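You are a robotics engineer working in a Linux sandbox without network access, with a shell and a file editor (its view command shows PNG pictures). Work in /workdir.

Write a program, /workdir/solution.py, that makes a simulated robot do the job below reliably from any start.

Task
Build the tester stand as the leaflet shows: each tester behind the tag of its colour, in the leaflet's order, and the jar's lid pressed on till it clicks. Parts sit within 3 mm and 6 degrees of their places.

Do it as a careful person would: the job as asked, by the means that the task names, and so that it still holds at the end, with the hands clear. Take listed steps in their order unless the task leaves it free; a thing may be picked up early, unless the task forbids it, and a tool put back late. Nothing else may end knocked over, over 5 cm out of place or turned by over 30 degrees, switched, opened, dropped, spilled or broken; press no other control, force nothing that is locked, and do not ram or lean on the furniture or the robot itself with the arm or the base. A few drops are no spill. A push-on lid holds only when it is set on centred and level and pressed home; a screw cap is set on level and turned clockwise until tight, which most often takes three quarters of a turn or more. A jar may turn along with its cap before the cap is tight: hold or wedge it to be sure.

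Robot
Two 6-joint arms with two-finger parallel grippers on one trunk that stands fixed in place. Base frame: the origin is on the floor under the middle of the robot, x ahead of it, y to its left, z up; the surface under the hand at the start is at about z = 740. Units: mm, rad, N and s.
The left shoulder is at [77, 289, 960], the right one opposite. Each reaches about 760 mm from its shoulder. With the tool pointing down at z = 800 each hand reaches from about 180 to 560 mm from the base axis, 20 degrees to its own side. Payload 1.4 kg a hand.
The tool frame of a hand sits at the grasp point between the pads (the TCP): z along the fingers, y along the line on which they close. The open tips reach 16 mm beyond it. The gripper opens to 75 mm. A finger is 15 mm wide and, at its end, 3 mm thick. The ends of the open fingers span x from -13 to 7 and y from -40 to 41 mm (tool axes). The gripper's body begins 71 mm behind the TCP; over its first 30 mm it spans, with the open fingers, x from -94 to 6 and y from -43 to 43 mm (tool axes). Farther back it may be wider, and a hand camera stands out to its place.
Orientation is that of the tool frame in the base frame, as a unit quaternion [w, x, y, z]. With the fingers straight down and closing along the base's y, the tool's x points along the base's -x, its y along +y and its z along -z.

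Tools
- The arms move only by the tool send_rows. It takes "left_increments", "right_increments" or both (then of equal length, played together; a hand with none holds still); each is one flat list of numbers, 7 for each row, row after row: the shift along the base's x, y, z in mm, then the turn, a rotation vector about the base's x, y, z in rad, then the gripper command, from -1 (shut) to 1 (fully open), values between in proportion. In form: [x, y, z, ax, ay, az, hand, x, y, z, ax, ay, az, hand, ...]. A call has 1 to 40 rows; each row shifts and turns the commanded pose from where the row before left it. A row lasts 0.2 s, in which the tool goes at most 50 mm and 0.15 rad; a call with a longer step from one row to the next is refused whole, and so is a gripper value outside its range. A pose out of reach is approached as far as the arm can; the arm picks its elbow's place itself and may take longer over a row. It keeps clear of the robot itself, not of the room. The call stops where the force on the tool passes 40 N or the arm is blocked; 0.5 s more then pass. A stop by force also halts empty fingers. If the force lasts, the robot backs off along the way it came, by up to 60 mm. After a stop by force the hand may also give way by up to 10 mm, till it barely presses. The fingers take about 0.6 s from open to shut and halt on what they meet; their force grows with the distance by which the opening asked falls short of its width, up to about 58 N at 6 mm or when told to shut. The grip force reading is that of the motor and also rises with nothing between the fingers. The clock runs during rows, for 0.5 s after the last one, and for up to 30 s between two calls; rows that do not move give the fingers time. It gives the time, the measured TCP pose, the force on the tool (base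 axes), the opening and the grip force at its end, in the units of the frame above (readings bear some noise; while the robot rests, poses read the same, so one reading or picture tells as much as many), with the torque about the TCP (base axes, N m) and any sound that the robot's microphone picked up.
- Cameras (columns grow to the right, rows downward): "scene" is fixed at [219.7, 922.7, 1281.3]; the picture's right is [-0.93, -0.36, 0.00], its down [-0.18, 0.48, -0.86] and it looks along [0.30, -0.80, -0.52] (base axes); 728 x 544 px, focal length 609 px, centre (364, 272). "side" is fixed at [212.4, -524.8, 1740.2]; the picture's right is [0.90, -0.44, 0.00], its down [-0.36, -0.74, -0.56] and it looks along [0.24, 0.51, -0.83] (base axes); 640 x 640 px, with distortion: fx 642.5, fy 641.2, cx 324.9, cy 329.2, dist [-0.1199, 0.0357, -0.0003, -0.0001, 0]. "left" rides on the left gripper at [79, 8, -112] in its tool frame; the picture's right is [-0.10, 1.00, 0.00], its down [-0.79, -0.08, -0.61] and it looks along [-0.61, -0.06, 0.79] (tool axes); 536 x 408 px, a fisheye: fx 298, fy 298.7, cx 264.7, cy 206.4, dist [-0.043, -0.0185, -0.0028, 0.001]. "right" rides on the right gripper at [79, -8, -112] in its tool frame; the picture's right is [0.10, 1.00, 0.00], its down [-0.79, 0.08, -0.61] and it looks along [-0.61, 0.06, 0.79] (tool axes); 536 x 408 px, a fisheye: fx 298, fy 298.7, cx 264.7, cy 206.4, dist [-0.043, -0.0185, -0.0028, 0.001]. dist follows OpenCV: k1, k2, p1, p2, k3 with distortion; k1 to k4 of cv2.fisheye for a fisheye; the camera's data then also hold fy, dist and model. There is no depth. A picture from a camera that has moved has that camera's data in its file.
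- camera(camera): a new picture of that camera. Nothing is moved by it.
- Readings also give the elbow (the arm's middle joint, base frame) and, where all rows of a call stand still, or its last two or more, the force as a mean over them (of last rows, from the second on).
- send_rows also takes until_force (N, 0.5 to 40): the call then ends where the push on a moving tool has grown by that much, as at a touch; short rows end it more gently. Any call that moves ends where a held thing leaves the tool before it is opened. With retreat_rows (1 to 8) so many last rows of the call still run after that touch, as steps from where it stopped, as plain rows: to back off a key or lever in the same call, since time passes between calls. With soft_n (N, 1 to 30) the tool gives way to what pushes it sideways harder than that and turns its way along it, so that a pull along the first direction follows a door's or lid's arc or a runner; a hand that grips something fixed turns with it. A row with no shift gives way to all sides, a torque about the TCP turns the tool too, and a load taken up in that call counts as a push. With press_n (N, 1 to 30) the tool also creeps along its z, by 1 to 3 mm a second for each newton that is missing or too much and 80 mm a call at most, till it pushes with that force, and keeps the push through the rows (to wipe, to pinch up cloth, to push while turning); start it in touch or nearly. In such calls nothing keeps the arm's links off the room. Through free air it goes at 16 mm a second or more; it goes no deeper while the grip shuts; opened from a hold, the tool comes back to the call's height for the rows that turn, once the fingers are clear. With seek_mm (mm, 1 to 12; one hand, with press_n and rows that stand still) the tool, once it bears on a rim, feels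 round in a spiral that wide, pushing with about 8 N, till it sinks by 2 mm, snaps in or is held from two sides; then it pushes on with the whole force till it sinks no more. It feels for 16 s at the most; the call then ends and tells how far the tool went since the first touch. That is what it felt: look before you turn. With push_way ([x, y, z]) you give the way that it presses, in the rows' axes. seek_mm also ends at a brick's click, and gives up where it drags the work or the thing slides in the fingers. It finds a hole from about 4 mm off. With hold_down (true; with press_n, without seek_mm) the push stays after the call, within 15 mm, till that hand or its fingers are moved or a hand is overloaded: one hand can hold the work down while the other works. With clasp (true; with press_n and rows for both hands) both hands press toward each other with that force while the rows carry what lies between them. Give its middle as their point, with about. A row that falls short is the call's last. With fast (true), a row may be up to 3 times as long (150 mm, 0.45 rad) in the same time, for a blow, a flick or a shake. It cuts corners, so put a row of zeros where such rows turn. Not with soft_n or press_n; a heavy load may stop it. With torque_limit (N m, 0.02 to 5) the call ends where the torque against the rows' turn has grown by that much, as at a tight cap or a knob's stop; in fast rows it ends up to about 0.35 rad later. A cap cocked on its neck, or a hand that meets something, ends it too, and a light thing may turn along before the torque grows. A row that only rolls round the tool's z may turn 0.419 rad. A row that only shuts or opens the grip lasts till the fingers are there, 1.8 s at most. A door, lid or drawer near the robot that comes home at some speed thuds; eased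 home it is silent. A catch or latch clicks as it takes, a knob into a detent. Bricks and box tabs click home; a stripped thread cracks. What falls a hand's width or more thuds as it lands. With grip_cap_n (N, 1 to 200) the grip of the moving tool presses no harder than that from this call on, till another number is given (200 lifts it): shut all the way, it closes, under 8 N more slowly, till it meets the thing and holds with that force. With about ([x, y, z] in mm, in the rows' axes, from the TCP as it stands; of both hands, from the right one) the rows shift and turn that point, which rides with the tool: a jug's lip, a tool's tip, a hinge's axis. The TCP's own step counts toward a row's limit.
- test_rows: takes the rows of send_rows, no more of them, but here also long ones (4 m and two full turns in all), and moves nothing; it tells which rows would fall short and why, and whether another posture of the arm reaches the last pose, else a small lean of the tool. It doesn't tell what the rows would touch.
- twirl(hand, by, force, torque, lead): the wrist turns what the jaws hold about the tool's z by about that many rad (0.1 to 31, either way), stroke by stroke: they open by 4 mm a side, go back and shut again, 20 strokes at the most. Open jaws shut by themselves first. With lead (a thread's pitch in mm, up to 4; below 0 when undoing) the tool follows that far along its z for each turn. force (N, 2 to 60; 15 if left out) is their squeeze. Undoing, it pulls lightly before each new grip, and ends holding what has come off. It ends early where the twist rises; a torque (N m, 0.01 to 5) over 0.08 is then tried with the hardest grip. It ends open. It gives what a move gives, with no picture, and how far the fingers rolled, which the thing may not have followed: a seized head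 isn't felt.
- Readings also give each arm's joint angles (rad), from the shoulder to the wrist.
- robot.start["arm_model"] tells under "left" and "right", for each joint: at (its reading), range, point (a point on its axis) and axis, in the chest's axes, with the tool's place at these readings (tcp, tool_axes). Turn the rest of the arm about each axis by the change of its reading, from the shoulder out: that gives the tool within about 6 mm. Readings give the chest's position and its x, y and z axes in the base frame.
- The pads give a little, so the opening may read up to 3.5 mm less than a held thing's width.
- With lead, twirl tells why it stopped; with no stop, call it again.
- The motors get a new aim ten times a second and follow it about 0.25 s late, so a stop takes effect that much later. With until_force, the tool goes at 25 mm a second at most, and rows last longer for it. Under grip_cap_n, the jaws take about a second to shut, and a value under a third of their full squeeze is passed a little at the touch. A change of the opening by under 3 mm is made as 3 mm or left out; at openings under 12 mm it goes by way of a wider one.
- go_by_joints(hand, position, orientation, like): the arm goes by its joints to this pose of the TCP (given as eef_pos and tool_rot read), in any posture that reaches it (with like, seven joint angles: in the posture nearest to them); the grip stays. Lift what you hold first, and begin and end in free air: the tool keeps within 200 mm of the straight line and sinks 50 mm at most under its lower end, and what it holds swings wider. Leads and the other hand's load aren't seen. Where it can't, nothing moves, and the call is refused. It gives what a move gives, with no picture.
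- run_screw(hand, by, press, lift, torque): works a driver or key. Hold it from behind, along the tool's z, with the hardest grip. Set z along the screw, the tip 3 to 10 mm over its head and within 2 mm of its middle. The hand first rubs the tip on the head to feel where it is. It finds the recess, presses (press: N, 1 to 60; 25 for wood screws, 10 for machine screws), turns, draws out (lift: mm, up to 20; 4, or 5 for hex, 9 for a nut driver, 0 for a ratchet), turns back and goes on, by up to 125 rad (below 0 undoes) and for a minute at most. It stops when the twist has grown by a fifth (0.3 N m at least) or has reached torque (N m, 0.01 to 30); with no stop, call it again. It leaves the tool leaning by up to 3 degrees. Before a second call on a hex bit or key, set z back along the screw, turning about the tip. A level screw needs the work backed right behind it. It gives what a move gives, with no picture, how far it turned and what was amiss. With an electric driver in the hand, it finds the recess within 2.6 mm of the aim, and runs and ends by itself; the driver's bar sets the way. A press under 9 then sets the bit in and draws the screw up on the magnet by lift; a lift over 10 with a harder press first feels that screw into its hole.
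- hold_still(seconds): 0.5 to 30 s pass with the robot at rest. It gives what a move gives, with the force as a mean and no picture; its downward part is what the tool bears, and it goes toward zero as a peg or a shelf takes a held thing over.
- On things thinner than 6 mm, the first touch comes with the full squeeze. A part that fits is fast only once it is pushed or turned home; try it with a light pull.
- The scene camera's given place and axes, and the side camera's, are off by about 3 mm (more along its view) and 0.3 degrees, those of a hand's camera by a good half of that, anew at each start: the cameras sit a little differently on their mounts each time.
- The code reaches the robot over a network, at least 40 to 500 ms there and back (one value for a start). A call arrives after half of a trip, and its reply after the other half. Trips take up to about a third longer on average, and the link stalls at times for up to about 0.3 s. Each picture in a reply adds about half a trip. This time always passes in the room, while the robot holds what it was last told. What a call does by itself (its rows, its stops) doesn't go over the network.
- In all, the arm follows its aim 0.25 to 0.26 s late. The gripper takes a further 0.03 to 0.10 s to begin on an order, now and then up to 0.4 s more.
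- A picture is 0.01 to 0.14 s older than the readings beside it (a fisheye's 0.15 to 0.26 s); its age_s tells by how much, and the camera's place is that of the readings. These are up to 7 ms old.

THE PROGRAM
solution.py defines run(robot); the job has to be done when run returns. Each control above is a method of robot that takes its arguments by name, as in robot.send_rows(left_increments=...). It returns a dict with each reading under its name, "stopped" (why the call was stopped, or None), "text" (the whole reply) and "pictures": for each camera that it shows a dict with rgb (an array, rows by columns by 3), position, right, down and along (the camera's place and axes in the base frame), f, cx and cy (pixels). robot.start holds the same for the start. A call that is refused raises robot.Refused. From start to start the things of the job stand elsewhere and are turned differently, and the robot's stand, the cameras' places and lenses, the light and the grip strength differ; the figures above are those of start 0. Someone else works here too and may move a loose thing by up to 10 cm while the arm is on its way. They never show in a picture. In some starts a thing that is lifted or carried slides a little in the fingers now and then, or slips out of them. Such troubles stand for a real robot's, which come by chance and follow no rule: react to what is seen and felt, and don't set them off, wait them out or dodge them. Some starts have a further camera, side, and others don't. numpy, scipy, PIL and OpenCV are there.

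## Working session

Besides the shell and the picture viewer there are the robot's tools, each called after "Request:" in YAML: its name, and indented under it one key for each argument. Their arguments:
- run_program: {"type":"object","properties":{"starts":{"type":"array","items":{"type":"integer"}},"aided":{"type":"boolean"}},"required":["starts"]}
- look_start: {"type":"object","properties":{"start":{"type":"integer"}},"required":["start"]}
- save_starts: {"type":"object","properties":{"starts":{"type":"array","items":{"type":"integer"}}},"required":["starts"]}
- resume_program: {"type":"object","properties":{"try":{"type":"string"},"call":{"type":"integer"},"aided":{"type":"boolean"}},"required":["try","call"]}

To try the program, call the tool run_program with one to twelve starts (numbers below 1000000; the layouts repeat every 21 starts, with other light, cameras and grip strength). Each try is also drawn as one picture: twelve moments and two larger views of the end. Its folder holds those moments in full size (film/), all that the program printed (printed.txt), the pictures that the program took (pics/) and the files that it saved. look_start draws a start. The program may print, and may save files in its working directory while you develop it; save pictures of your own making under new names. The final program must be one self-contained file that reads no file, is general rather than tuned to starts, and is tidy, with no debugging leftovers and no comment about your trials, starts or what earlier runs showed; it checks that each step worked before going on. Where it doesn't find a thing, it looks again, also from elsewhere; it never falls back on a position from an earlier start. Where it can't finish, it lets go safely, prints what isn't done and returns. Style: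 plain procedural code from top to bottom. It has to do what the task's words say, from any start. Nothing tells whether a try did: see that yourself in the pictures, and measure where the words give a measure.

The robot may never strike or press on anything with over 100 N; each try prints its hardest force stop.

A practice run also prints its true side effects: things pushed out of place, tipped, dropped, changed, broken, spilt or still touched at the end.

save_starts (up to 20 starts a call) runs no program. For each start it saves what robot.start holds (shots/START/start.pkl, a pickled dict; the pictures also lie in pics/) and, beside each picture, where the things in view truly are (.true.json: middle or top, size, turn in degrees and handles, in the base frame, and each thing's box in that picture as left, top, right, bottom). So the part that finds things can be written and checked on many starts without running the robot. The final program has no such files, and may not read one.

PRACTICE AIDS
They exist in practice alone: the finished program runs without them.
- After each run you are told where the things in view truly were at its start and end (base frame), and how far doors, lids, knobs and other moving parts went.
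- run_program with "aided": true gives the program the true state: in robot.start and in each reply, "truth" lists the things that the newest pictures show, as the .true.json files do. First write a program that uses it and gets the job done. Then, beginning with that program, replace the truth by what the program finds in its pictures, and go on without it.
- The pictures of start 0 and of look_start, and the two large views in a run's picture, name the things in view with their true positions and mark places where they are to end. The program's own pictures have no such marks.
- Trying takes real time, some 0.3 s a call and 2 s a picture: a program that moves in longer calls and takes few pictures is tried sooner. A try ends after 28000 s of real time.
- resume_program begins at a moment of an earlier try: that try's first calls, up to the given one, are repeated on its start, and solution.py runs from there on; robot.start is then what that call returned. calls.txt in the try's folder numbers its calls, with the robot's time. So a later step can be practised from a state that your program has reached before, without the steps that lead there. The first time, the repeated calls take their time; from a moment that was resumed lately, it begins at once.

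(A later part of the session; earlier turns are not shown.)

```bash
cd /workdir && cat src/p1_geo.py src/p2_model.py
```

```text
"""Builds the tester stand.

Every thing has a 3D model whose edges are fitted to the pictures. One Kalman
filter holds the poses of the things, of the cameras and the errors of the
arms' joints. The arms are soft, so they are driven as springs: a command is
the wanted joint angle, plus the joint's lag, plus what a wanted push needs.

Units are mm, N and rad; angles written as plain numbers are degrees.
"""
import itertools
import re

import cv2
import numpy as np
from scipy.ndimage import map_coordinates
from scipy.spatial import ConvexHull

TABLE = 740.0
HANDS = ('left', 'right')
COLOURS = ('red', 'orange', 'yellow', 'green', 'blue', 'purple')
UP = np.array([0.0, 0.0, 1.0])
RNG = np.random.default_rng(0)


# ---------------------------------------------------------------- geometry

def norm(v):
    return np.linalg.norm(v, axis=-1)


def unit(v):
    return np.asarray(v, float) / (norm(v)[..., None] + 1e-12)


def rot(vector):
    return cv2.Rodrigues(np.array(vector, float))[0]


def rotvec(R):
    v = np.array([R[2, 1] - R[1, 2], R[0, 2] - R[2, 0], R[1, 0] - R[0, 1]]) / 2
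    sine, cosine = norm(v), (np.trace(R) - 1) / 2
    if cosine < -0.999:
        return cv2.Rodrigues(np.ascontiguousarray(R))[0].ravel()
    return v * np.arctan2(sine, cosine) / max(sine, 1e-12)


def pose(p=(0, 0, 0), R=np.eye(3)):
    T = np.eye(4)
    T[:3, :3], T[:3, 3] = R, p
    return T


def shift(x=0.0, y=0.0, z=0.0):
    return pose((x, y, z))


def turn(x=0.0, y=0.0, z=0.0):
    """A rotation vector in degrees, as a pose."""
    return pose(R=rot(np.radians([x, y, z])))


def inv(T):
    return pose(-T[:3, :3].T @ T[:3, 3], T[:3, :3].T)


def apply(T, points):
    return np.asarray(points, float) @ T[:3, :3].T + T[:3, 3]


def blend(A, B, f):
    step = rotvec(B[:3, :3] @ A[:3, :3].T)
    return pose(A[:3, 3] + f * (B[:3, 3] - A[:3, 3]), rot(f * step) @ A[:3, :3])


def apart(A, B):
    """Distance (mm) and angle (degrees) between two poses."""
    return norm(A[:3, 3] - B[:3, 3]), np.degrees(norm(rotvec(A[:3, :3].T @ B[:3, :3])))


def yaw_of(T):
    return np.degrees(np.arctan2(T[1, 0], T[0, 0]))


def wrap(degrees):
    return (degrees + 180) % 360 - 180


def pointing(heading, tilt):
    """A tool that points down, leans ahead by tilt and closes across its heading."""
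    return turn(z=heading) @ turn(y=180 - tilt)


def twist(W):
    """Maps a small shift and turn in the frame W to a twist about the world's origin."""
    A = np.zeros((6, 6))
    A[:3, :3] = A[3:, 3:] = W[:3, :3]
    A[:3, 3:] = np.cross(W[:3, 3], W[:3, :3].T).T
    return A


def camera_pose(pic):
    u, _, v = np.linalg.svd(np.stack([pic['right'], pic['down'], pic['along']], 1))
    return pose(pic['position'], u @ v)


def radial(pic, r):
    """The lens's distortion factor at an angle (fisheye) or at a tangent."""
    d = pic.get('dist')
    if d is None:
        return 1.0
    terms = d[:4] if pic.get('model') == 'fisheye' else (d[0], d[1], d[4])
    return np.polyval([*terms[::-1], 1], r * r)


def project(pic, P):
    """Pixels of points given in the camera's frame."""
    side = norm(P[..., :2]) + 1e-9
    if pic.get('model') == 'fisheye':
        r = np.arctan2(side, P[..., 2])
    else:
        r = np.minimum(side / np.maximum(P[..., 2], 1e-3), 1.3)
    uv = P[..., :2] * (r * radial(pic, r) / side)[..., None]
    return uv * [pic['f'], pic.get('fy', pic['f'])] + [pic['cx'] - 0.5, pic['cy'] - 0.5]


def sight_line(pic, pixels):
    uv = (pixels - [pic['cx'] - 0.5, pic['cy'] - 0.5]) / [pic['f'], pic.get('fy', pic['f'])]
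    r = seen = norm(uv) + 1e-9
    for _ in range(8):
        r = np.minimum(seen / radial(pic, r), 1.5)
    angle = r if pic.get('model') == 'fisheye' else np.arctan(r)
    return np.concatenate([uv * (np.sin(angle) / seen)[..., None], np.cos(angle)[..., None]], -1)


# -------------------------------------------------------------- kinematics

ROBOT = {}
ARM = {}
NODES = {}
JOINTS = [0, 1, 3, 4, 5, 6]
STRAIGHT_ELBOW, ARM_LENGTH = 0.24, 516.0


def chain(hand, q):
    """The tool's pose, and the joints' axes and points, at the joint angles q."""
    arm = ARM[hand]
    T, axes, points = NODES['mount ' + hand]['T'], [], []
    for axis, point, angle in zip(arm['axis'], arm['point'], q - arm['at']):
        axes.append(T[:3, :3] @ axis)
        points.append(T[:3, :3] @ point + T[:3, 3])
        R = rot(axis * angle)
        T = T @ pose(point - R @ point, R)
    return T @ arm['tool'], np.array(axes), np.array(points)


def jacobian(hand, q, about=None):
    T, axes, points = chain(hand, q)
    about = T[:3, 3] if about is None else about
    return T, np.vstack([np.cross(axes, about - points).T, axes.T])


def offset(hand):
    """Turns a pose as it is read into one of the arm where it truly stands."""
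    return NODES['mount ' + hand]['T'] @ inv(ARM[hand]['chest'])


def joint_limits(hand):
    """The usable range. The elbow stays bent, as the hand strays where the arm is nearly straight."""
    error, (x, y, _) = NODES[hand]['T'], offset(hand)[:3, 3]
    low, high = ARM[hand]['range'] + [np.maximum(error, 0), np.minimum(error, 0)]
    low[2] = STRAIGHT_ELBOW + 2 * np.arccos(1 - (6 + max(0, x + 0.3 * abs(y))) / ARM_LENGTH)
    return low, high


def solve(hand, goal, q=None, limits=None):
    """Joint angles for a tool pose, and by how much (mm) they miss it. Out of reach, the tool leans."""
    if q is None:
        q = np.array([-np.radians(bearing(hand, goal[:3, 3])), 0.9, 1.3, 0.5, 1.57, 0.0])
    scale, before = np.array([1, 1, 1, 60, 60, 60.0]), np.inf
    low, high = joint_limits(hand) if limits is None else limits
    for step in range(40):
        T, J = jacobian(hand, q)
        error = np.r_[goal[:3, 3] - T[:3, 3], rotvec(goal[:3, :3] @ T[:3, :3].T)] * scale
        miss, J = norm(error), J * scale[:, None]
        if miss < 0.005 or (step > 8 and miss > 0.97 * before):
            break
        move = J.T @ error
        for _ in range(2):
            J = J * ~((q <= low) & (move < 0) | (q >= high) & (move > 0))
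            move = J.T @ np.linalg.solve(J @ J.T + np.eye(6) * (0.3 + 2 * miss), error)
        q, before = np.clip(q + move / max(1, abs(move).max() / 0.5), low, high), miss
    return q, norm(error[:3]) + 3.5 * norm(error[3:])


def nearest(hand, goal):
    """The pose that the hand takes when it is sent to a goal."""
    return chain(hand, solve(hand, goal)[0])[0]


def bearing(hand, point):
    x, y = (point - ARM[hand]['base'])[:2]
    return np.degrees(np.arctan2(y, x))


def slack(hand, q):
    """How far (rad) the joints are from their limits."""
    low, high = joint_limits(hand)
    return min((q - low).min(), (high - q).min())


# ------------------------------------------------------------------ models
# A shape is a list of convex solids with points along their edges. A thing's
# frame lies in the middle of its foot, with its front towards -y.

PAINT = dict(
    table=(128, 160, 135), wall=(165, 178, 165), stone=(185, 165, 147), well=(142, 120, 105),
    slot=(70, 57, 48), wood=(132, 96, 56), hole=(54, 40, 20), white=(205, 220, 206),
    board=(42, 44, 44), tray=(83, 93, 91), rail=(106, 121, 117), gold=(165, 140, 35),
    brass=(150, 130, 30), dark=(55, 40, 15), lid=(50, 56, 53), glass=(135, 146, 143), beans=(45, 35, 27),
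    paper=(150, 165, 150), finger=(45, 50, 45), red=(181, 52, 58), orange=(215, 120, 42),
    yellow=(206, 194, 38), green=(46, 148, 66), blue=(48, 102, 200), purple=(118, 68, 175))
SIDE_LIGHT = dict(glass=0.9, finger=1.0, paper=1.0, white=0.75, board=0.82, wood=0.64, gold=0.68)


def hull(corners, paint, edges=True):
    corners = np.array(corners, float)
    body = ConvexHull(corners)
    planes = np.unique(body.equations.round(6) + 0.0, axis=0)
    corners = corners[body.vertices]
    on = abs(corners @ planes[:, :3].T + planes[:, 3]) < 1e-3
    pairs = [(corners[i], corners[j]) for i in range(len(corners)) for j in range(i)
             if edges and (on[i] & on[j]).sum() >= 2]
    return dict(planes=planes, corners=corners, paint=paint, edges=pairs)


def box(xs, ys, zs, paint, edges=True):
    return hull(list(itertools.product(xs, ys, zs)), paint, edges)


def cylinder(x, y, zs, r, paint, rims=None, outline=True):
    return dict(cylinder=(x, y, *zs, r), corners=[(x - r, y - r, zs[0]), (x + r, y + r, zs[1])],
                paint=paint, rims=zs if rims is None else rims, outline=outline)


def patch(xs, ys, z, paint):
    solid = box(xs, ys, (z - 1, z + 0.02), paint)
    solid['edges'] = [(a, b) for a, b in solid['edges'] if min(a[2], b[2]) > z]
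    return solid


def disc(x, y, z, r, paint, floor=None):
    """The mouth of a round hole; floor is the depth and the paint of its bottom."""
    return dict(cylinder(x, y, (z - 1, z + 0.02), r, paint, [z], False), floor=floor)


def span(half, middle=0.0):
    return middle - half, middle + half


def skin(solid):
    """A few points on a solid, for telling whether it hits something."""
    if 'cylinder' in solid:
        x, y, low, high, r = solid['cylinder']
        return [(x + r * np.cos(a), y + r * np.sin(a), z)
                for a in np.radians(range(0, 360, 45)) for z in (low, (low + high) / 2, high)]
    return np.vstack([solid['corners']] + [np.linspace(a, b, 2 + int(norm(b - a) / 14))[1:-1]
                                           for a, b in solid['edges']])


def shape(solids):
    lines = []
    for solid in solids:
        for a, b in solid.get('edges', []):
            count = max(2, int(norm(b - a) / 2))
            f = (np.arange(count) + 0.5) / count
            lines.append((a + f[:, None] * (b - a), unit(b - a), 0))
        if 'cylinder' in solid:
            x, y, low, high, r = solid['cylinder']
            angle = np.linspace(0, 2 * np.pi, int(r * 3), endpoint=False)
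            ring = np.c_[np.cos(angle), np.sin(angle), 0 * angle]
            lines += [((x, y, z) + r * ring, np.cross(UP, ring), 0) for z in solid['rims']]
            if solid['outline']:
                axis = (x, y, 0) + np.arange(low + 1, high, 2)[:, None] * UP
                lines += [(axis, UP, -r), (axis, UP, r)]
    lines = lines or [(np.zeros((0, 3)), UP, 0)]
    corners = np.vstack([solid['corners'] for solid in solids])
    return dict(
        solids=solids, low=corners.min(0), high=corners.max(0),
        skin=np.vstack([skin(solid) for solid in solids]),
        points=np.vstack([p for p, _, _ in lines]),
        tangents=np.vstack([np.broadcast_to(t, p.shape) for p, t, _ in lines]),
        outline=np.concatenate([np.full(len(p), float(r)) for p, _, r in lines]),
        edge=np.concatenate([np.full(len(p), k) for k, (p, _, _) in enumerate(lines)]))


def plinth_solids():
    solids = [box(span(115), span(95), (0, 20), 'stone')]
    for side in (-1, 1):
        solids += [patch(span(4.25, 95 * side), span(60.25, 28), 20, 'slot'),
                   disc(84 * side, -65, 20, 20.4, 'well')]
    return solids + [patch(span(16.3, 36 * (k % 3 - 1)), span(8.9, -54 - 21 * (k // 3)), 20, colour)
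                     for k, colour in enumerate(COLOURS)]


def step_solids():
    solids = [box(span(108), span(24), (0, 16), 'wood')]
    solids += [patch(span(4.35, x), span(10.3), 16, 'hole') for x in (-95, 95)]
    for x in (-58, 0, 58):
        solids += [disc(x, 7, 16, 12.9, 'hole'), patch(span(18.4, x), span(1.8, -16), 16, 'hole')]
    return solids


def side_solids():
    blocks = [((-60, -10), (0, 42)), ((-10, 40), (0, 76)), ((40, 60), (0, 137)),
              ((40, 47.5), (137, 155)), ((52.5, 60), (137, 155))]
    solids = [box(span(4), ys, zs, 'white') for ys, zs in blocks]
    for y, z in ((-35, 42), (15, 76)):
        outline = ((10, 0), (10, 12.5), (8.5, 14))
        solids.append(hull([(x, y + sign * w, z + h) for x in span(4) for sign in (-1, 1)
                            for w, h in outline], 'white'))
    return solids


def tray_solids(x, front, back, rails):
    rim = [((-x, 3 - x), (front, back)), ((x - 3, x), (front, back)),
           (span(x - 3), (front, front + 3)), (span(x - 3), (back - 3, back))]
    return ([box(span(x - 3), (front + 3, back - 3), (0, 6), 'tray', False)]
            + [box(xs, ys, (0, 9), 'tray') for xs, ys in rim]
            + [box(xs, ys, (6, top), 'rail') for xs, ys, top in rails])


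FINGER = np.array([(-50, 4.4, 23.3, -67.5), (-12, 0.3, 7.5, -27), (15, 0, 2.6, -5.8)])


def finger_solids(side):
    """FINGER lists levels: the tool's z, inner face, outer face and back edge."""
    rings = [[(x, side * y, z) for x in (6.5, back) for y in (inner, outer)]
             for z, inner, outer, back in FINGER]
    return [hull(rings[0] + rings[1], 'finger'), hull(rings[1] + rings[2], 'finger'),
            box((-94, 7), (side * 3.3, side * 24), (-70, -50), 'finger', False)]


SHAPES = {name: shape(solids) for name, solids in {
    'plinth': plinth_solids(),
    'step': step_solids(),
    'side': side_solids(),
    'board': [box(span(111), span(2), (10, 60), 'board')]
             + [box(xs, span(2), (0, 10), 'board') for xs in ((-111, -99.4), span(90.6), (99.4, 111))],
    'cup': [cylinder(0, 0, (0, 49), 18.7, 'brass', [0]), cylinder(0, 0, (49, 50), 19.6, 'brass', [50], False),
            disc(0, 0, 50, 17.4, 'dark'),
            cylinder(0, 0, (50, 80), 11, 'paper', [], False)],
    'jar': [cylinder(0, 0, (2, 32), 20, 'glass', [2]), cylinder(0, 0, (32, 42), 18.3, 'glass', [42]),
            disc(0, 0, 42, 16.3, 'glass', (12, 'beans'))],
    'lid': [cylinder(0, 0, (0, 13.2), 20.8, 'lid')],
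    'left tray': tray_solids(129.5, -172, 107.3, [(span(120), span(9.3), 27.4)]
                             + [((-123, 13), span(11, y), 19.6) for y in (45, 88)]),
    'right tray': tray_solids(128.3, -183, 94, [(span(105), span(18.2, y), 18) for y in (0, 60.5)]
                              + [(span(105), span(8, y), 16) for y in (-114, -154)]),
    **{'tag ' + c: [box(span(17.8), span(1.4), (0.15, 29.85), c)] for c in COLOURS},
    **{'tester ' + c: [cylinder(0, 0, (0, 47), 12, 'glass', [], False), cylinder(0, 0, (17, 41.5), 12.4, c, []),
                       cylinder(0, 0, (50, 72), 8.6, 'gold')] for c in COLOURS},
    'finger +': finger_solids(1),
    'finger -': finger_solids(-1),
    'palm': [box((-90, 8), span(44), (-88, -62), 'finger', False),
             cylinder(-45, 0, (-280, -88), 36, 'finger', [], False)],
}.items()}


def crossing(solid, eye, rays):
    """Where rays enter and leave a solid, and the normal at the entry."""
    if 'planes' in solid:
        normals = solid['planes'][:, :3]
        rate = rays @ normals.T
        t = -(normals @ eye + solid['planes'][:, 3]) / np.where(abs(rate) < 1e-9, 1e-9, rate)
        entries = np.where(rate <= -1e-9, t, -np.inf)
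        return entries.max(1), np.where(rate > -1e-9, t, np.inf).min(1), normals[entries.argmax(1)]
    x, y, low, high, r = solid['cylinder']
    flat, p = rays * [1, 1, 0], (eye - (x, y, 0)) * [1, 1, 0]
    a, b = (flat ** 2).sum(1) + 1e-12, flat @ p
    square = b * b - a * (p @ p - r * r)
    root = np.sqrt(np.maximum(square, 0))
    rise = np.where(abs(rays[:, 2]) < 1e-9, 1e-9, rays[:, 2])
    ends = np.sort([(low - eye[2]) / rise, (high - eye[2]) / rise], 0)
    wall = (-b - root) / a
    normal = np.where((wall > ends[0])[:, None], (p + wall[:, None] * flat) / r,
                      -np.sign(rise)[:, None] * UP)
    leave = np.where(square > 0, np.minimum((root - b) / a, ends[1]), -np.inf)
    return np.maximum(wall, ends[0]), leave, normal


def cast(items, eye, rays):
    """Depth, colour and item number along rays; items are (shape, pose) pairs."""
    depth = np.minimum((TABLE - eye[2]) / np.minimum(rays[:, 2], -1e-3), 5000)
    spot = eye + depth[:, None] * rays
    on_table = (spot[:, 0] > 130) & (spot[:, 0] < 950) & (abs(spot[:, 1] - 80) < 650)
    colour = np.where(on_table[:, None], PAINT['table'], PAINT['wall']).astype(float)
    item = np.full(len(rays), -1)
    for k, (form, W) in enumerate(items):
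        origin, local = (eye - W[:3, 3]) @ W[:3, :3], rays @ W[:3, :3]
        rate = 1 / np.where(abs(local) < 1e-9, 1e-9, local)
        a, b = (form['low'] - origin) * rate, (form['high'] - origin) * rate
        enter, leave = np.minimum(a, b).max(1), np.maximum(a, b).min(1)
        near = np.nonzero((enter < leave) & (leave > 0) & (enter < depth))[0]
        for solid in form['solids'] if len(near) else []:
            enter, leave, normal = crossing(solid, origin, local[near])
            met = (enter < leave) & (enter > 0) & (enter < depth[near])
            dim = SIDE_LIGHT.get(solid['paint'], 0.56)
            light = dim + (1 - dim) * np.maximum(normal[met] @ W[2, :3], -0.3)
            depth[near[met]], item[near[met]] = enter[met], k
            colour[near[met]] = light[:, None] * PAINT[solid['paint']]
            if solid.get('floor'):
                (x, y, _, top, r), (deep, paint), down = solid['cylinder'], solid['floor'], local[near[met]]
                spot = origin + down * (top - deep - origin[2]) / down[:, 2:]
                colour[near[met][norm(spot[:, :2] - (x, y)) < r]] = PAINT[paint]
    return depth, colour, item


def distance(solid, points):
    """About how far points lie outside a solid."""
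    if 'planes' in solid:
        beyond = points @ solid['planes'][:, :3].T + solid['planes'][:, 3]
    else:
        x, y, low, high, r = solid['cylinder']
        beyond = np.c_[norm(points[:, :2] - (x, y)) - r, low - points[:, 2], points[:, 2] - high]
    return norm(np.maximum(beyond, 0)) + np.minimum(beyond.max(1), 0)
```

```bash
cd /workdir && cat src/p3_sight.py
```

```text
# ------------------------------------------------------------------ filter
# Each node hangs on a parent (None is the room) and has six error states: a
# small shift and turn in its own frame, or, for a hand, its joints' errors.

BELIEF = {'cov': np.zeros((0, 0))}


def spread(x, y, z, about_x, about_y, about_z):
    return np.diag(np.r_[x, y, z, np.radians([about_x, about_y, about_z])] ** 2)


def on_surface(mm, degrees):
    return spread(mm, mm, 0.1, 0.03, 0.03, degrees)


def put(name, parent, T, cov, socket=False):
    """Sets a node anew, with no memory of what was known of it."""
    if name not in NODES:
        start = len(BELIEF['cov'])
        kind = name if name in SHAPES else name.split()[0]
        NODES[name] = dict(states=slice(start, start + 6), shape=SHAPES.get(kind), lost=False, seen=True)
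        BELIEF['cov'] = np.pad(BELIEF['cov'], (0, 6))
    NODES[name].update(parent=parent, T=T, socket=socket)
    states = NODES[name]['states']
    BELIEF['cov'][states], BELIEF['cov'][:, states] = 0, 0
    loosen(name, cov)


def loosen(name, cov):
    states = NODES[name]['states']
    BELIEF['cov'][states, states] += cov


def joints(hand):
    """The true joint angles, as far as they are known."""
    return ARM[hand]['read'] + NODES[hand]['T']


def where(name):
    if name is None:
        return np.eye(4)
    if name in HANDS:
        return chain(name, joints(name))[0]
    return where(NODES[name]['parent']) @ NODES[name]['T']


def lineage(name):
    return [] if name is None else [name] + lineage(NODES[name]['parent'])


def leverage(name):
    """The node's twist in the room for each error state."""
    A = np.zeros((6, len(BELIEF['cov'])))
    for link in lineage(name):
        if link in HANDS:
            A[:, NODES[link]['states']] = jacobian(link, joints(link), np.zeros(3))[1]
            link = 'mount ' + link
        A[:, NODES[link]['states']] = twist(where(link))
    return A


def hang(name, parent):
    """Gives a node a new parent and leaves it where it is."""
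    W, F = where(name), np.eye(len(BELIEF['cov']))
    F[NODES[name]['states']] = np.linalg.solve(twist(W), leverage(name) - leverage(parent))
    BELIEF['cov'] = F @ BELIEF['cov'] @ F.T
    NODES[name].update(parent=parent, T=inv(where(parent)) @ W)


def correct(errors):
    for name, node in NODES.items():
        e = errors[node['states']]
        node['T'] = node['T'] + e if name in HANDS else node['T'] @ pose(e[:3], rot(e[3:]))


def constrain(H, wanted, sigma):
    """A Kalman update: H times the errors is measured as wanted."""
    cov = BELIEF['cov']
    gain = np.linalg.solve(H @ cov @ H.T + np.diag(np.square(sigma)), H @ cov).T
    correct(gain @ wanted)
    cov = cov - gain @ H @ cov
    BELIEF['cov'] = (cov + cov.T) / 2


def drift(hand):
    """The joints' errors change as the arm moves."""
    arm = ARM[hand]
    moved, arm['looked'] = abs(arm['read'] - arm['looked']), arm['read']
    moved[1:4] += 0.3 * norm(moved[1:4])
    change = np.minimum(0.022 * moved, (0.007, 0.009, 0.015, 0.012, 0.01, 0.01))
    loosen(hand, np.diag(np.minimum(moved, 0.0025) ** 2 + change ** 2 + 1e-8))


def remember():
    return BELIEF['cov'].copy(), {name: dict(node) for name, node in NODES.items()}


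def restore(memory):
    BELIEF['cov'] = memory[0].copy()
    for name, node in memory[1].items():
        NODES[name].update(node)


def things():
    return [name for name, node in NODES.items()
            if node['shape'] and not any(NODES[link]['lost'] for link in lineage(name))]


def scenery():
    """Shapes and poses of all things and of both hands, by name."""
    items = {name: (NODES[name]['shape'], where(name)) for name in things()}
    for hand in HANDS:
        T, half = where(hand), ARM[hand]['opening'] / 2
        items[hand + ' +'] = SHAPES['finger +'], T @ shift(y=half)
        items[hand + ' -'] = SHAPES['finger -'], T @ shift(y=-half)
        items[hand + ' palm'] = SHAPES['palm'], T
    return items


# ------------------------------------------------------------------- sight

def log_colour(colour):
    return np.log(colour + 10.0)


def subset(samples, keep):
    return {key: value[keep] for key, value in samples.items()}


def inside(pic, pixels, border=4):
    size = np.array(pic['rgb'].shape[1::-1])
    ok = ((pixels > border) & (pixels < size - 1 - border)).all(-1)
    return ok & (norm(pixels - size / 2) < 275) if pic.get('model') == 'fisheye' else ok


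def edge_samples(pic, names, items, spacing=3.0):
    """Points on the edges that the picture should show, with their contrast.

    Along a faint outline the light decides which side is the brighter one.
    """
    C, keys, rows = where(pic['node']), list(items), []
    eye, to_camera, models = C[:3, 3], inv(C), list(items.values())
    for name in names:
        form, W = items[name]
        local, r = form['points'].copy(), form['outline']
        toward = (apply(inv(W), eye) - local) * [1, 1, 0]
        lean = np.minimum(abs(r) / (norm(toward) + 1e-9), 1)
        local += ((abs(r) * lean)[:, None] * unit(toward)
                  + (r * np.sqrt(1 - lean ** 2))[:, None] * np.cross(UP, unit(toward)))
        P = apply(W, local)
        Pc = apply(to_camera, P)
        pixel = project(pic, Pc)
        along = project(pic, Pc + form['tangents'] @ (to_camera @ W)[:3, :3].T) - pixel
        ok = (inside(pic, pixel) | ('wide' in pic)) & (Pc[:, 2] > 0.45 * norm(Pc)) & (norm(along) * norm(Pc) > 0.24 * pic['f'])
        ok &= np.diff(np.floor(np.cumsum(2 * norm(along)) / spacing), prepend=-1) > 0
        k = keys.index(name)
        rows.append((np.full(ok.sum(), k), 1000 * k + form['edge'][ok], P[ok], pixel[ok],
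                     unit(along[ok])[:, ::-1] * [-1, 1]))
    s = dict(zip(('item', 'edge', 'point', 'pixel', 'normal'), map(np.concatenate, zip(*rows))))
    s['range'] = norm(s['point'] - eye)
    s = subset(s, cast(models, eye, unit(s['point'] - eye))[0] > s['range'] - 0.6)
    beside = s['pixel'][:, None] + np.array([-2.5, -0.4, 0.4, 2.5])[:, None] * s['normal'][:, None]
    depth, colour, item = cast(models, eye, sight_line(pic, beside.reshape(-1, 2)) @ C[:3, :3].T)
    depth, colour, item = depth.reshape(-1, 4), log_colour(colour).reshape(-1, 4, 3), item.reshape(-1, 4)
    step, own = colour[:, 2] - colour[:, 1], item == s['item'][:, None]
    outline = (abs(depth[:, 1] - depth[:, 2]) > 5) | (item[:, 1] != item[:, 2])
    s['faint'] = outline & (norm(step) < 0.6)
    s['contrast'] = np.where(s['faint'], 0.6, norm(step))
    s['hue'], s['level'] = unit(step), np.exp(colour[:, 1:3].mean(1))
    clean = norm(colour[:, 3] - colour[:, 0] - step) < 0.35 * s['contrast']
    s['shading'] = (np.ptp(step, axis=1) < 0.15) & own[:, 1:3].all(1) & (s['contrast'] < 1.3) & ~s['faint']
    s['sure'] = (np.where(clean, 1, 0.25) * np.where(s['shading'], 0.25, 1) * np.where(s['faint'], 0.6, 1)
                 * np.clip(s['contrast'] / 0.6, 0, 1))
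    s['name'] = np.array(keys)[s['item']]
    covered = ((depth < s['range'][:, None] - 6) & ~own).any(1)
    return subset(s, (s['contrast'] > 0.22) & ~covered)


def colours_at(pic, blur, pixels):
    if blur not in pic:
        pic[blur] = cv2.GaussianBlur(pic['rgb'].astype(np.float32), (0, 0), blur)
    flat = pixels.reshape(-1, 2).astype(np.float32)
    grid = np.pad(flat, ((0, 256 - len(flat) % 256), (0, 0))).reshape(-1, 256, 2)
    values = cv2.remap(pic[blur], grid, None, cv2.INTER_LINEAR, borderMode=cv2.BORDER_REPLICATE)
    return values.reshape(-1, 3)[:len(flat)].reshape(*pixels.shape[:-1], 3)


def find_edges(pic, s, reach):
    """For each sample, the offset (pixels) to the best fitting edge and its quality."""
    offsets = np.arange(-reach - 1.5, reach + 1.51, 0.5)
    across = s['pixel'][:, None] + offsets[:, None] * s['normal'][:, None]
    along = (s['normal'][:, ::-1] * [1, -1])[:, None]
    profile = sum(colours_at(pic, 0.7, across + a * along) for a in (-1.2, 0, 1.2)) / 3
    rise = (profile[:, 4:] - profile[:, :-4]) / s['level'][:, None]
    change, offsets = log_colour(profile[:, 4:]) - log_colour(profile[:, :-4]), offsets[2:-2]
    slope, match = (np.where(s['faint'][:, None], norm(v), np.einsum('nsc,nc->ns', v, s['hue'])) for v in (rise, change))
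    quality = np.clip(match / (0.3 * s['contrast'][:, None]), 0, 1.3)
    quality *= (match > 0.5 * norm(change)) & (match > 0.05 + 0.05 * s['faint'][:, None])
    peak = (slope[:, 1:-1] >= slope[:, :-2]) & (slope[:, 1:-1] > slope[:, 2:])
    score = quality[:, 1:-1] * peak * np.exp(-0.5 * (offsets[1:-1] / reach) ** 2)
    row, best = np.arange(len(score)), score.argmax(1) + 1
    a, b, c = slope[row, best - 1], slope[row, best], slope[row, best + 1]
    offset = offsets[best] + 0.25 * (a - c) / np.minimum(a - 2 * b + c, -1e-9)
    found = score.max(1) > 0.1
    return np.where(found, offset, 0), np.where(found, np.minimum(quality[row, best], 1), 0)


def edge_scores(pic, s, pixels, blur):
    """How well the samples fit (up to 1) when moved to each set of pixels."""
    change = (log_colour(colours_at(pic, blur, pixels + s['normal'] * blur))
              - log_colour(colours_at(pic, blur, pixels - s['normal'] * blur)))
    size = norm(change)
    match = np.where(s['faint'], np.minimum(size - 0.05, 0.17), 1.5 * np.einsum('znc,nc->zn', change, s['hue']) - 0.5 * size)
    return np.clip(match / (0.35 * s['contrast']), -0.3, 1) @ s['sure'] / s['sure'].sum()


def pixel_leverage(pic, s, root):
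    """How the samples' pixels move with z, where the errors are root times z."""
    C, own = where(pic['node']), leverage(pic['node'])
    Pc = apply(inv(C), s['point'])
    J = np.stack([project(pic, Pc + 0.1 * C[k, :3]) - s['pixel'] for k in range(3)], -1) * 10
    J = np.concatenate([J, np.cross(s['point'][:, None], J)], -1)
    B = np.zeros((len(J), 2, root.shape[1]))
    for name in np.unique(s['name']):
        node, mine = name if name in NODES else name.split()[0], s['name'] == name
        B[mine] = J[mine] @ ((leverage(node) - own) @ root)
    return B


def sweep(pic, s, root):
    """A coarse random search over the errors that move the edges most."""
    s = subset(s, RNG.permutation(len(s['item']))[:250])
    B = pixel_leverage(pic, s, root)
    _, size, ways = np.linalg.svd(B.reshape(-1, B.shape[2]) / np.sqrt(len(B)), full_matrices=False)
    ways, size = ways[size > 0.7], size[size > 0.7]
    if not len(size):
        return np.zeros(B.shape[2])
    B, best, width, blur = B @ ways.T, np.zeros((1, len(size))), 1.3 * size, 4.0
    while width.max() > 0.4:
        blur = min(blur, max(1.0, 2 ** np.round(np.log2(width.max() / 3))))
        tries = best[RNG.integers(len(best), size=400)] + RNG.normal(size=(400, len(size))) * width / size
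        tries = np.vstack([best, tries])
        score = edge_scores(pic, s, s['pixel'] + np.einsum('nak,zk->zna', B, tries), blur)
        best = tries[np.argsort(0.006 * (tries ** 2).sum(1) - score)[:10]]
        width = np.minimum(width, 0.55 * width.max())
    return best[0] @ ways


def fit(pic, names, enough=0.5):
    """Fits the named things to a picture and returns the share of edges that agree.

    The filter is left as it was unless that share is enough.
    """
    memory, size = remember(), len(BELIEF['cov'])
    root, z = np.linalg.cholesky(BELIEF['cov'] + 1e-11 * np.eye(size)), np.zeros(size)
    for reach in (0, 3, 2, 1.5):
        s = edge_samples(pic, names, scenery(), 2.0 if len(names) == 1 else 3.0)
        if s['sure'].sum() < 10:
            restore(memory)
            return UNSEEN
        if not reach:
            move = sweep(pic, s, root)
        else:
            offset, quality = find_edges(pic, s, reach)
            H = np.einsum('na,nak->nk', s['normal'], pixel_leverage(pic, s, root))
            _, edge, count = np.unique(s['edge'], return_inverse=True, return_counts=True)
            item = np.unique(s['item'], return_inverse=True)[1]
            trust = np.array([TRUST.get(name.split()[-1], 1.0) for name in s['name']])
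            shared = 0.15 ** 2 + (0.15 * pic['f'] / s['range']) ** 2
            base = quality * trust * s['sure'] / (0.4 ** 2 + count[edge] * shared)
            telling = s['sure'] * np.where((s['faint'] | s['shading']) & (quality == 0), 0.4, 1)
            move = np.zeros(size)
            for again in range(4):
                error = offset - H @ move
                good = (quality > 0) & (abs(error) < np.maximum(1.2, np.where(s['name'] == 'cup', 2, 1) * pic['f'] / s['range']))
                weight = base / (1 + (error / (0.3 * reach)) ** 2)
                if again or reach < 3:
                    agreeing = np.bincount(item, good * telling) / np.bincount(item, telling)
                    weight *= np.clip(5 * agreeing - 1.5, 0.01, 1)[item]
                normal = np.eye(size) + H.T * weight @ H
                move = np.linalg.solve(normal, H.T * weight @ offset - z)
        z += move
        correct(root @ move)
    share = np.average(good, weights=telling)
    if share < enough:
        restore(memory)
    else:
        cov = root @ np.linalg.solve(normal, root.T)
        BELIEF['cov'] = (cov + cov.T) / 2
    return share


UNSEEN, SHIFTS = -1.0, (0, 2, 6)
TRUST = {'+': 0.1, '-': 0.1, 'tray': 0.3, 'jar': 0.4}


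def snap(camera):
    """A new picture; one from a hand that is still creeping is taken again."""
    for _ in range(4):
        pic = dict(ROBOT['link'].camera(camera=camera)['pictures'][camera], node='camera ' + camera)
        if camera not in HANDS:
            break
        arm = ARM[camera]
        before, arm['pose'] = arm['pose'], camera_pose(pic) @ inv(arm['bracket'])
        arm['read'] = solve(camera, offset(camera) @ arm['pose'], arm['read'], arm['stops'])[0]
        if apart(before, arm['pose'])[0] < 1.2:
            break
    for hand in HANDS:
        drift(hand)
    return pic


def family(name):
    return [member for member in things() if name in lineage(member)]


def freedom(name, mm):
    """How a thing may have shifted unseen: between the fingers, in its socket or on its floor."""
    if NODES[name]['parent'] in HANDS:
        A = twist(inv(NODES[name]['T']))
        return A @ spread(mm, mm / 3, mm, mm / 2, 2 * mm, mm / 2) @ A.T
    if NODES[name]['socket']:
        return spread(mm / 3, mm / 3, mm / 3, mm, mm, mm / 3)
    return on_surface(mm, mm)


def fit_shifted(pic, name, shifts):
    """Fits a thing, giving it more freedom (mm) only where that fits clearly better."""
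    memory, best = remember(), (2 * UNSEEN, None)
    for mm in shifts:
        restore(memory)
        loosen(name, freedom(name, mm))
        share = fit(pic, family(name))
        if not mm or share > max(best[0] + 0.13, 0.68):
            best = share, remember()
        if not UNSEEN < best[0] < 0.82:
            break
    restore(best[1])
    return best[0]


def look(camera, wanted=None, shifts=(0,)):
    """Takes a picture and fits the known things to it, largest group first, then the wanted one."""
    pic, items, shares = snap(camera), scenery(), {}
    for name in things():
        loosen(name, spread(0.03, 0.03, 0.003, 0.001, 0.001, 0.02))
    groups = {root: [name for name in family(root) if name != wanted] for root in things()
              if NODES[root]['parent'] is None and root != wanted}
    sizes = {root: edge_samples(pic, names, items)['sure'].sum() for root, names in groups.items()}
    roots = [root for root in sorted(sizes, key=sizes.get, reverse=True) if sizes[root] > 15]
    for enough in (0.6, 0.5):
        shares = {root: fit(pic, groups[root], enough) for root in roots}
        if not shares or max(shares.values()) > enough or camera not in HANDS:
            break
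        loosen(camera, np.eye(6) * 0.012 ** 2)
    pic['astray'] = [root for root in roots if UNSEEN < shares[root] < 0.4 and sizes[root] > 50]
    pic['share'] = shares
    if wanted:
        shares[wanted] = fit_shifted(pic, wanted, shifts)
    return pic
```

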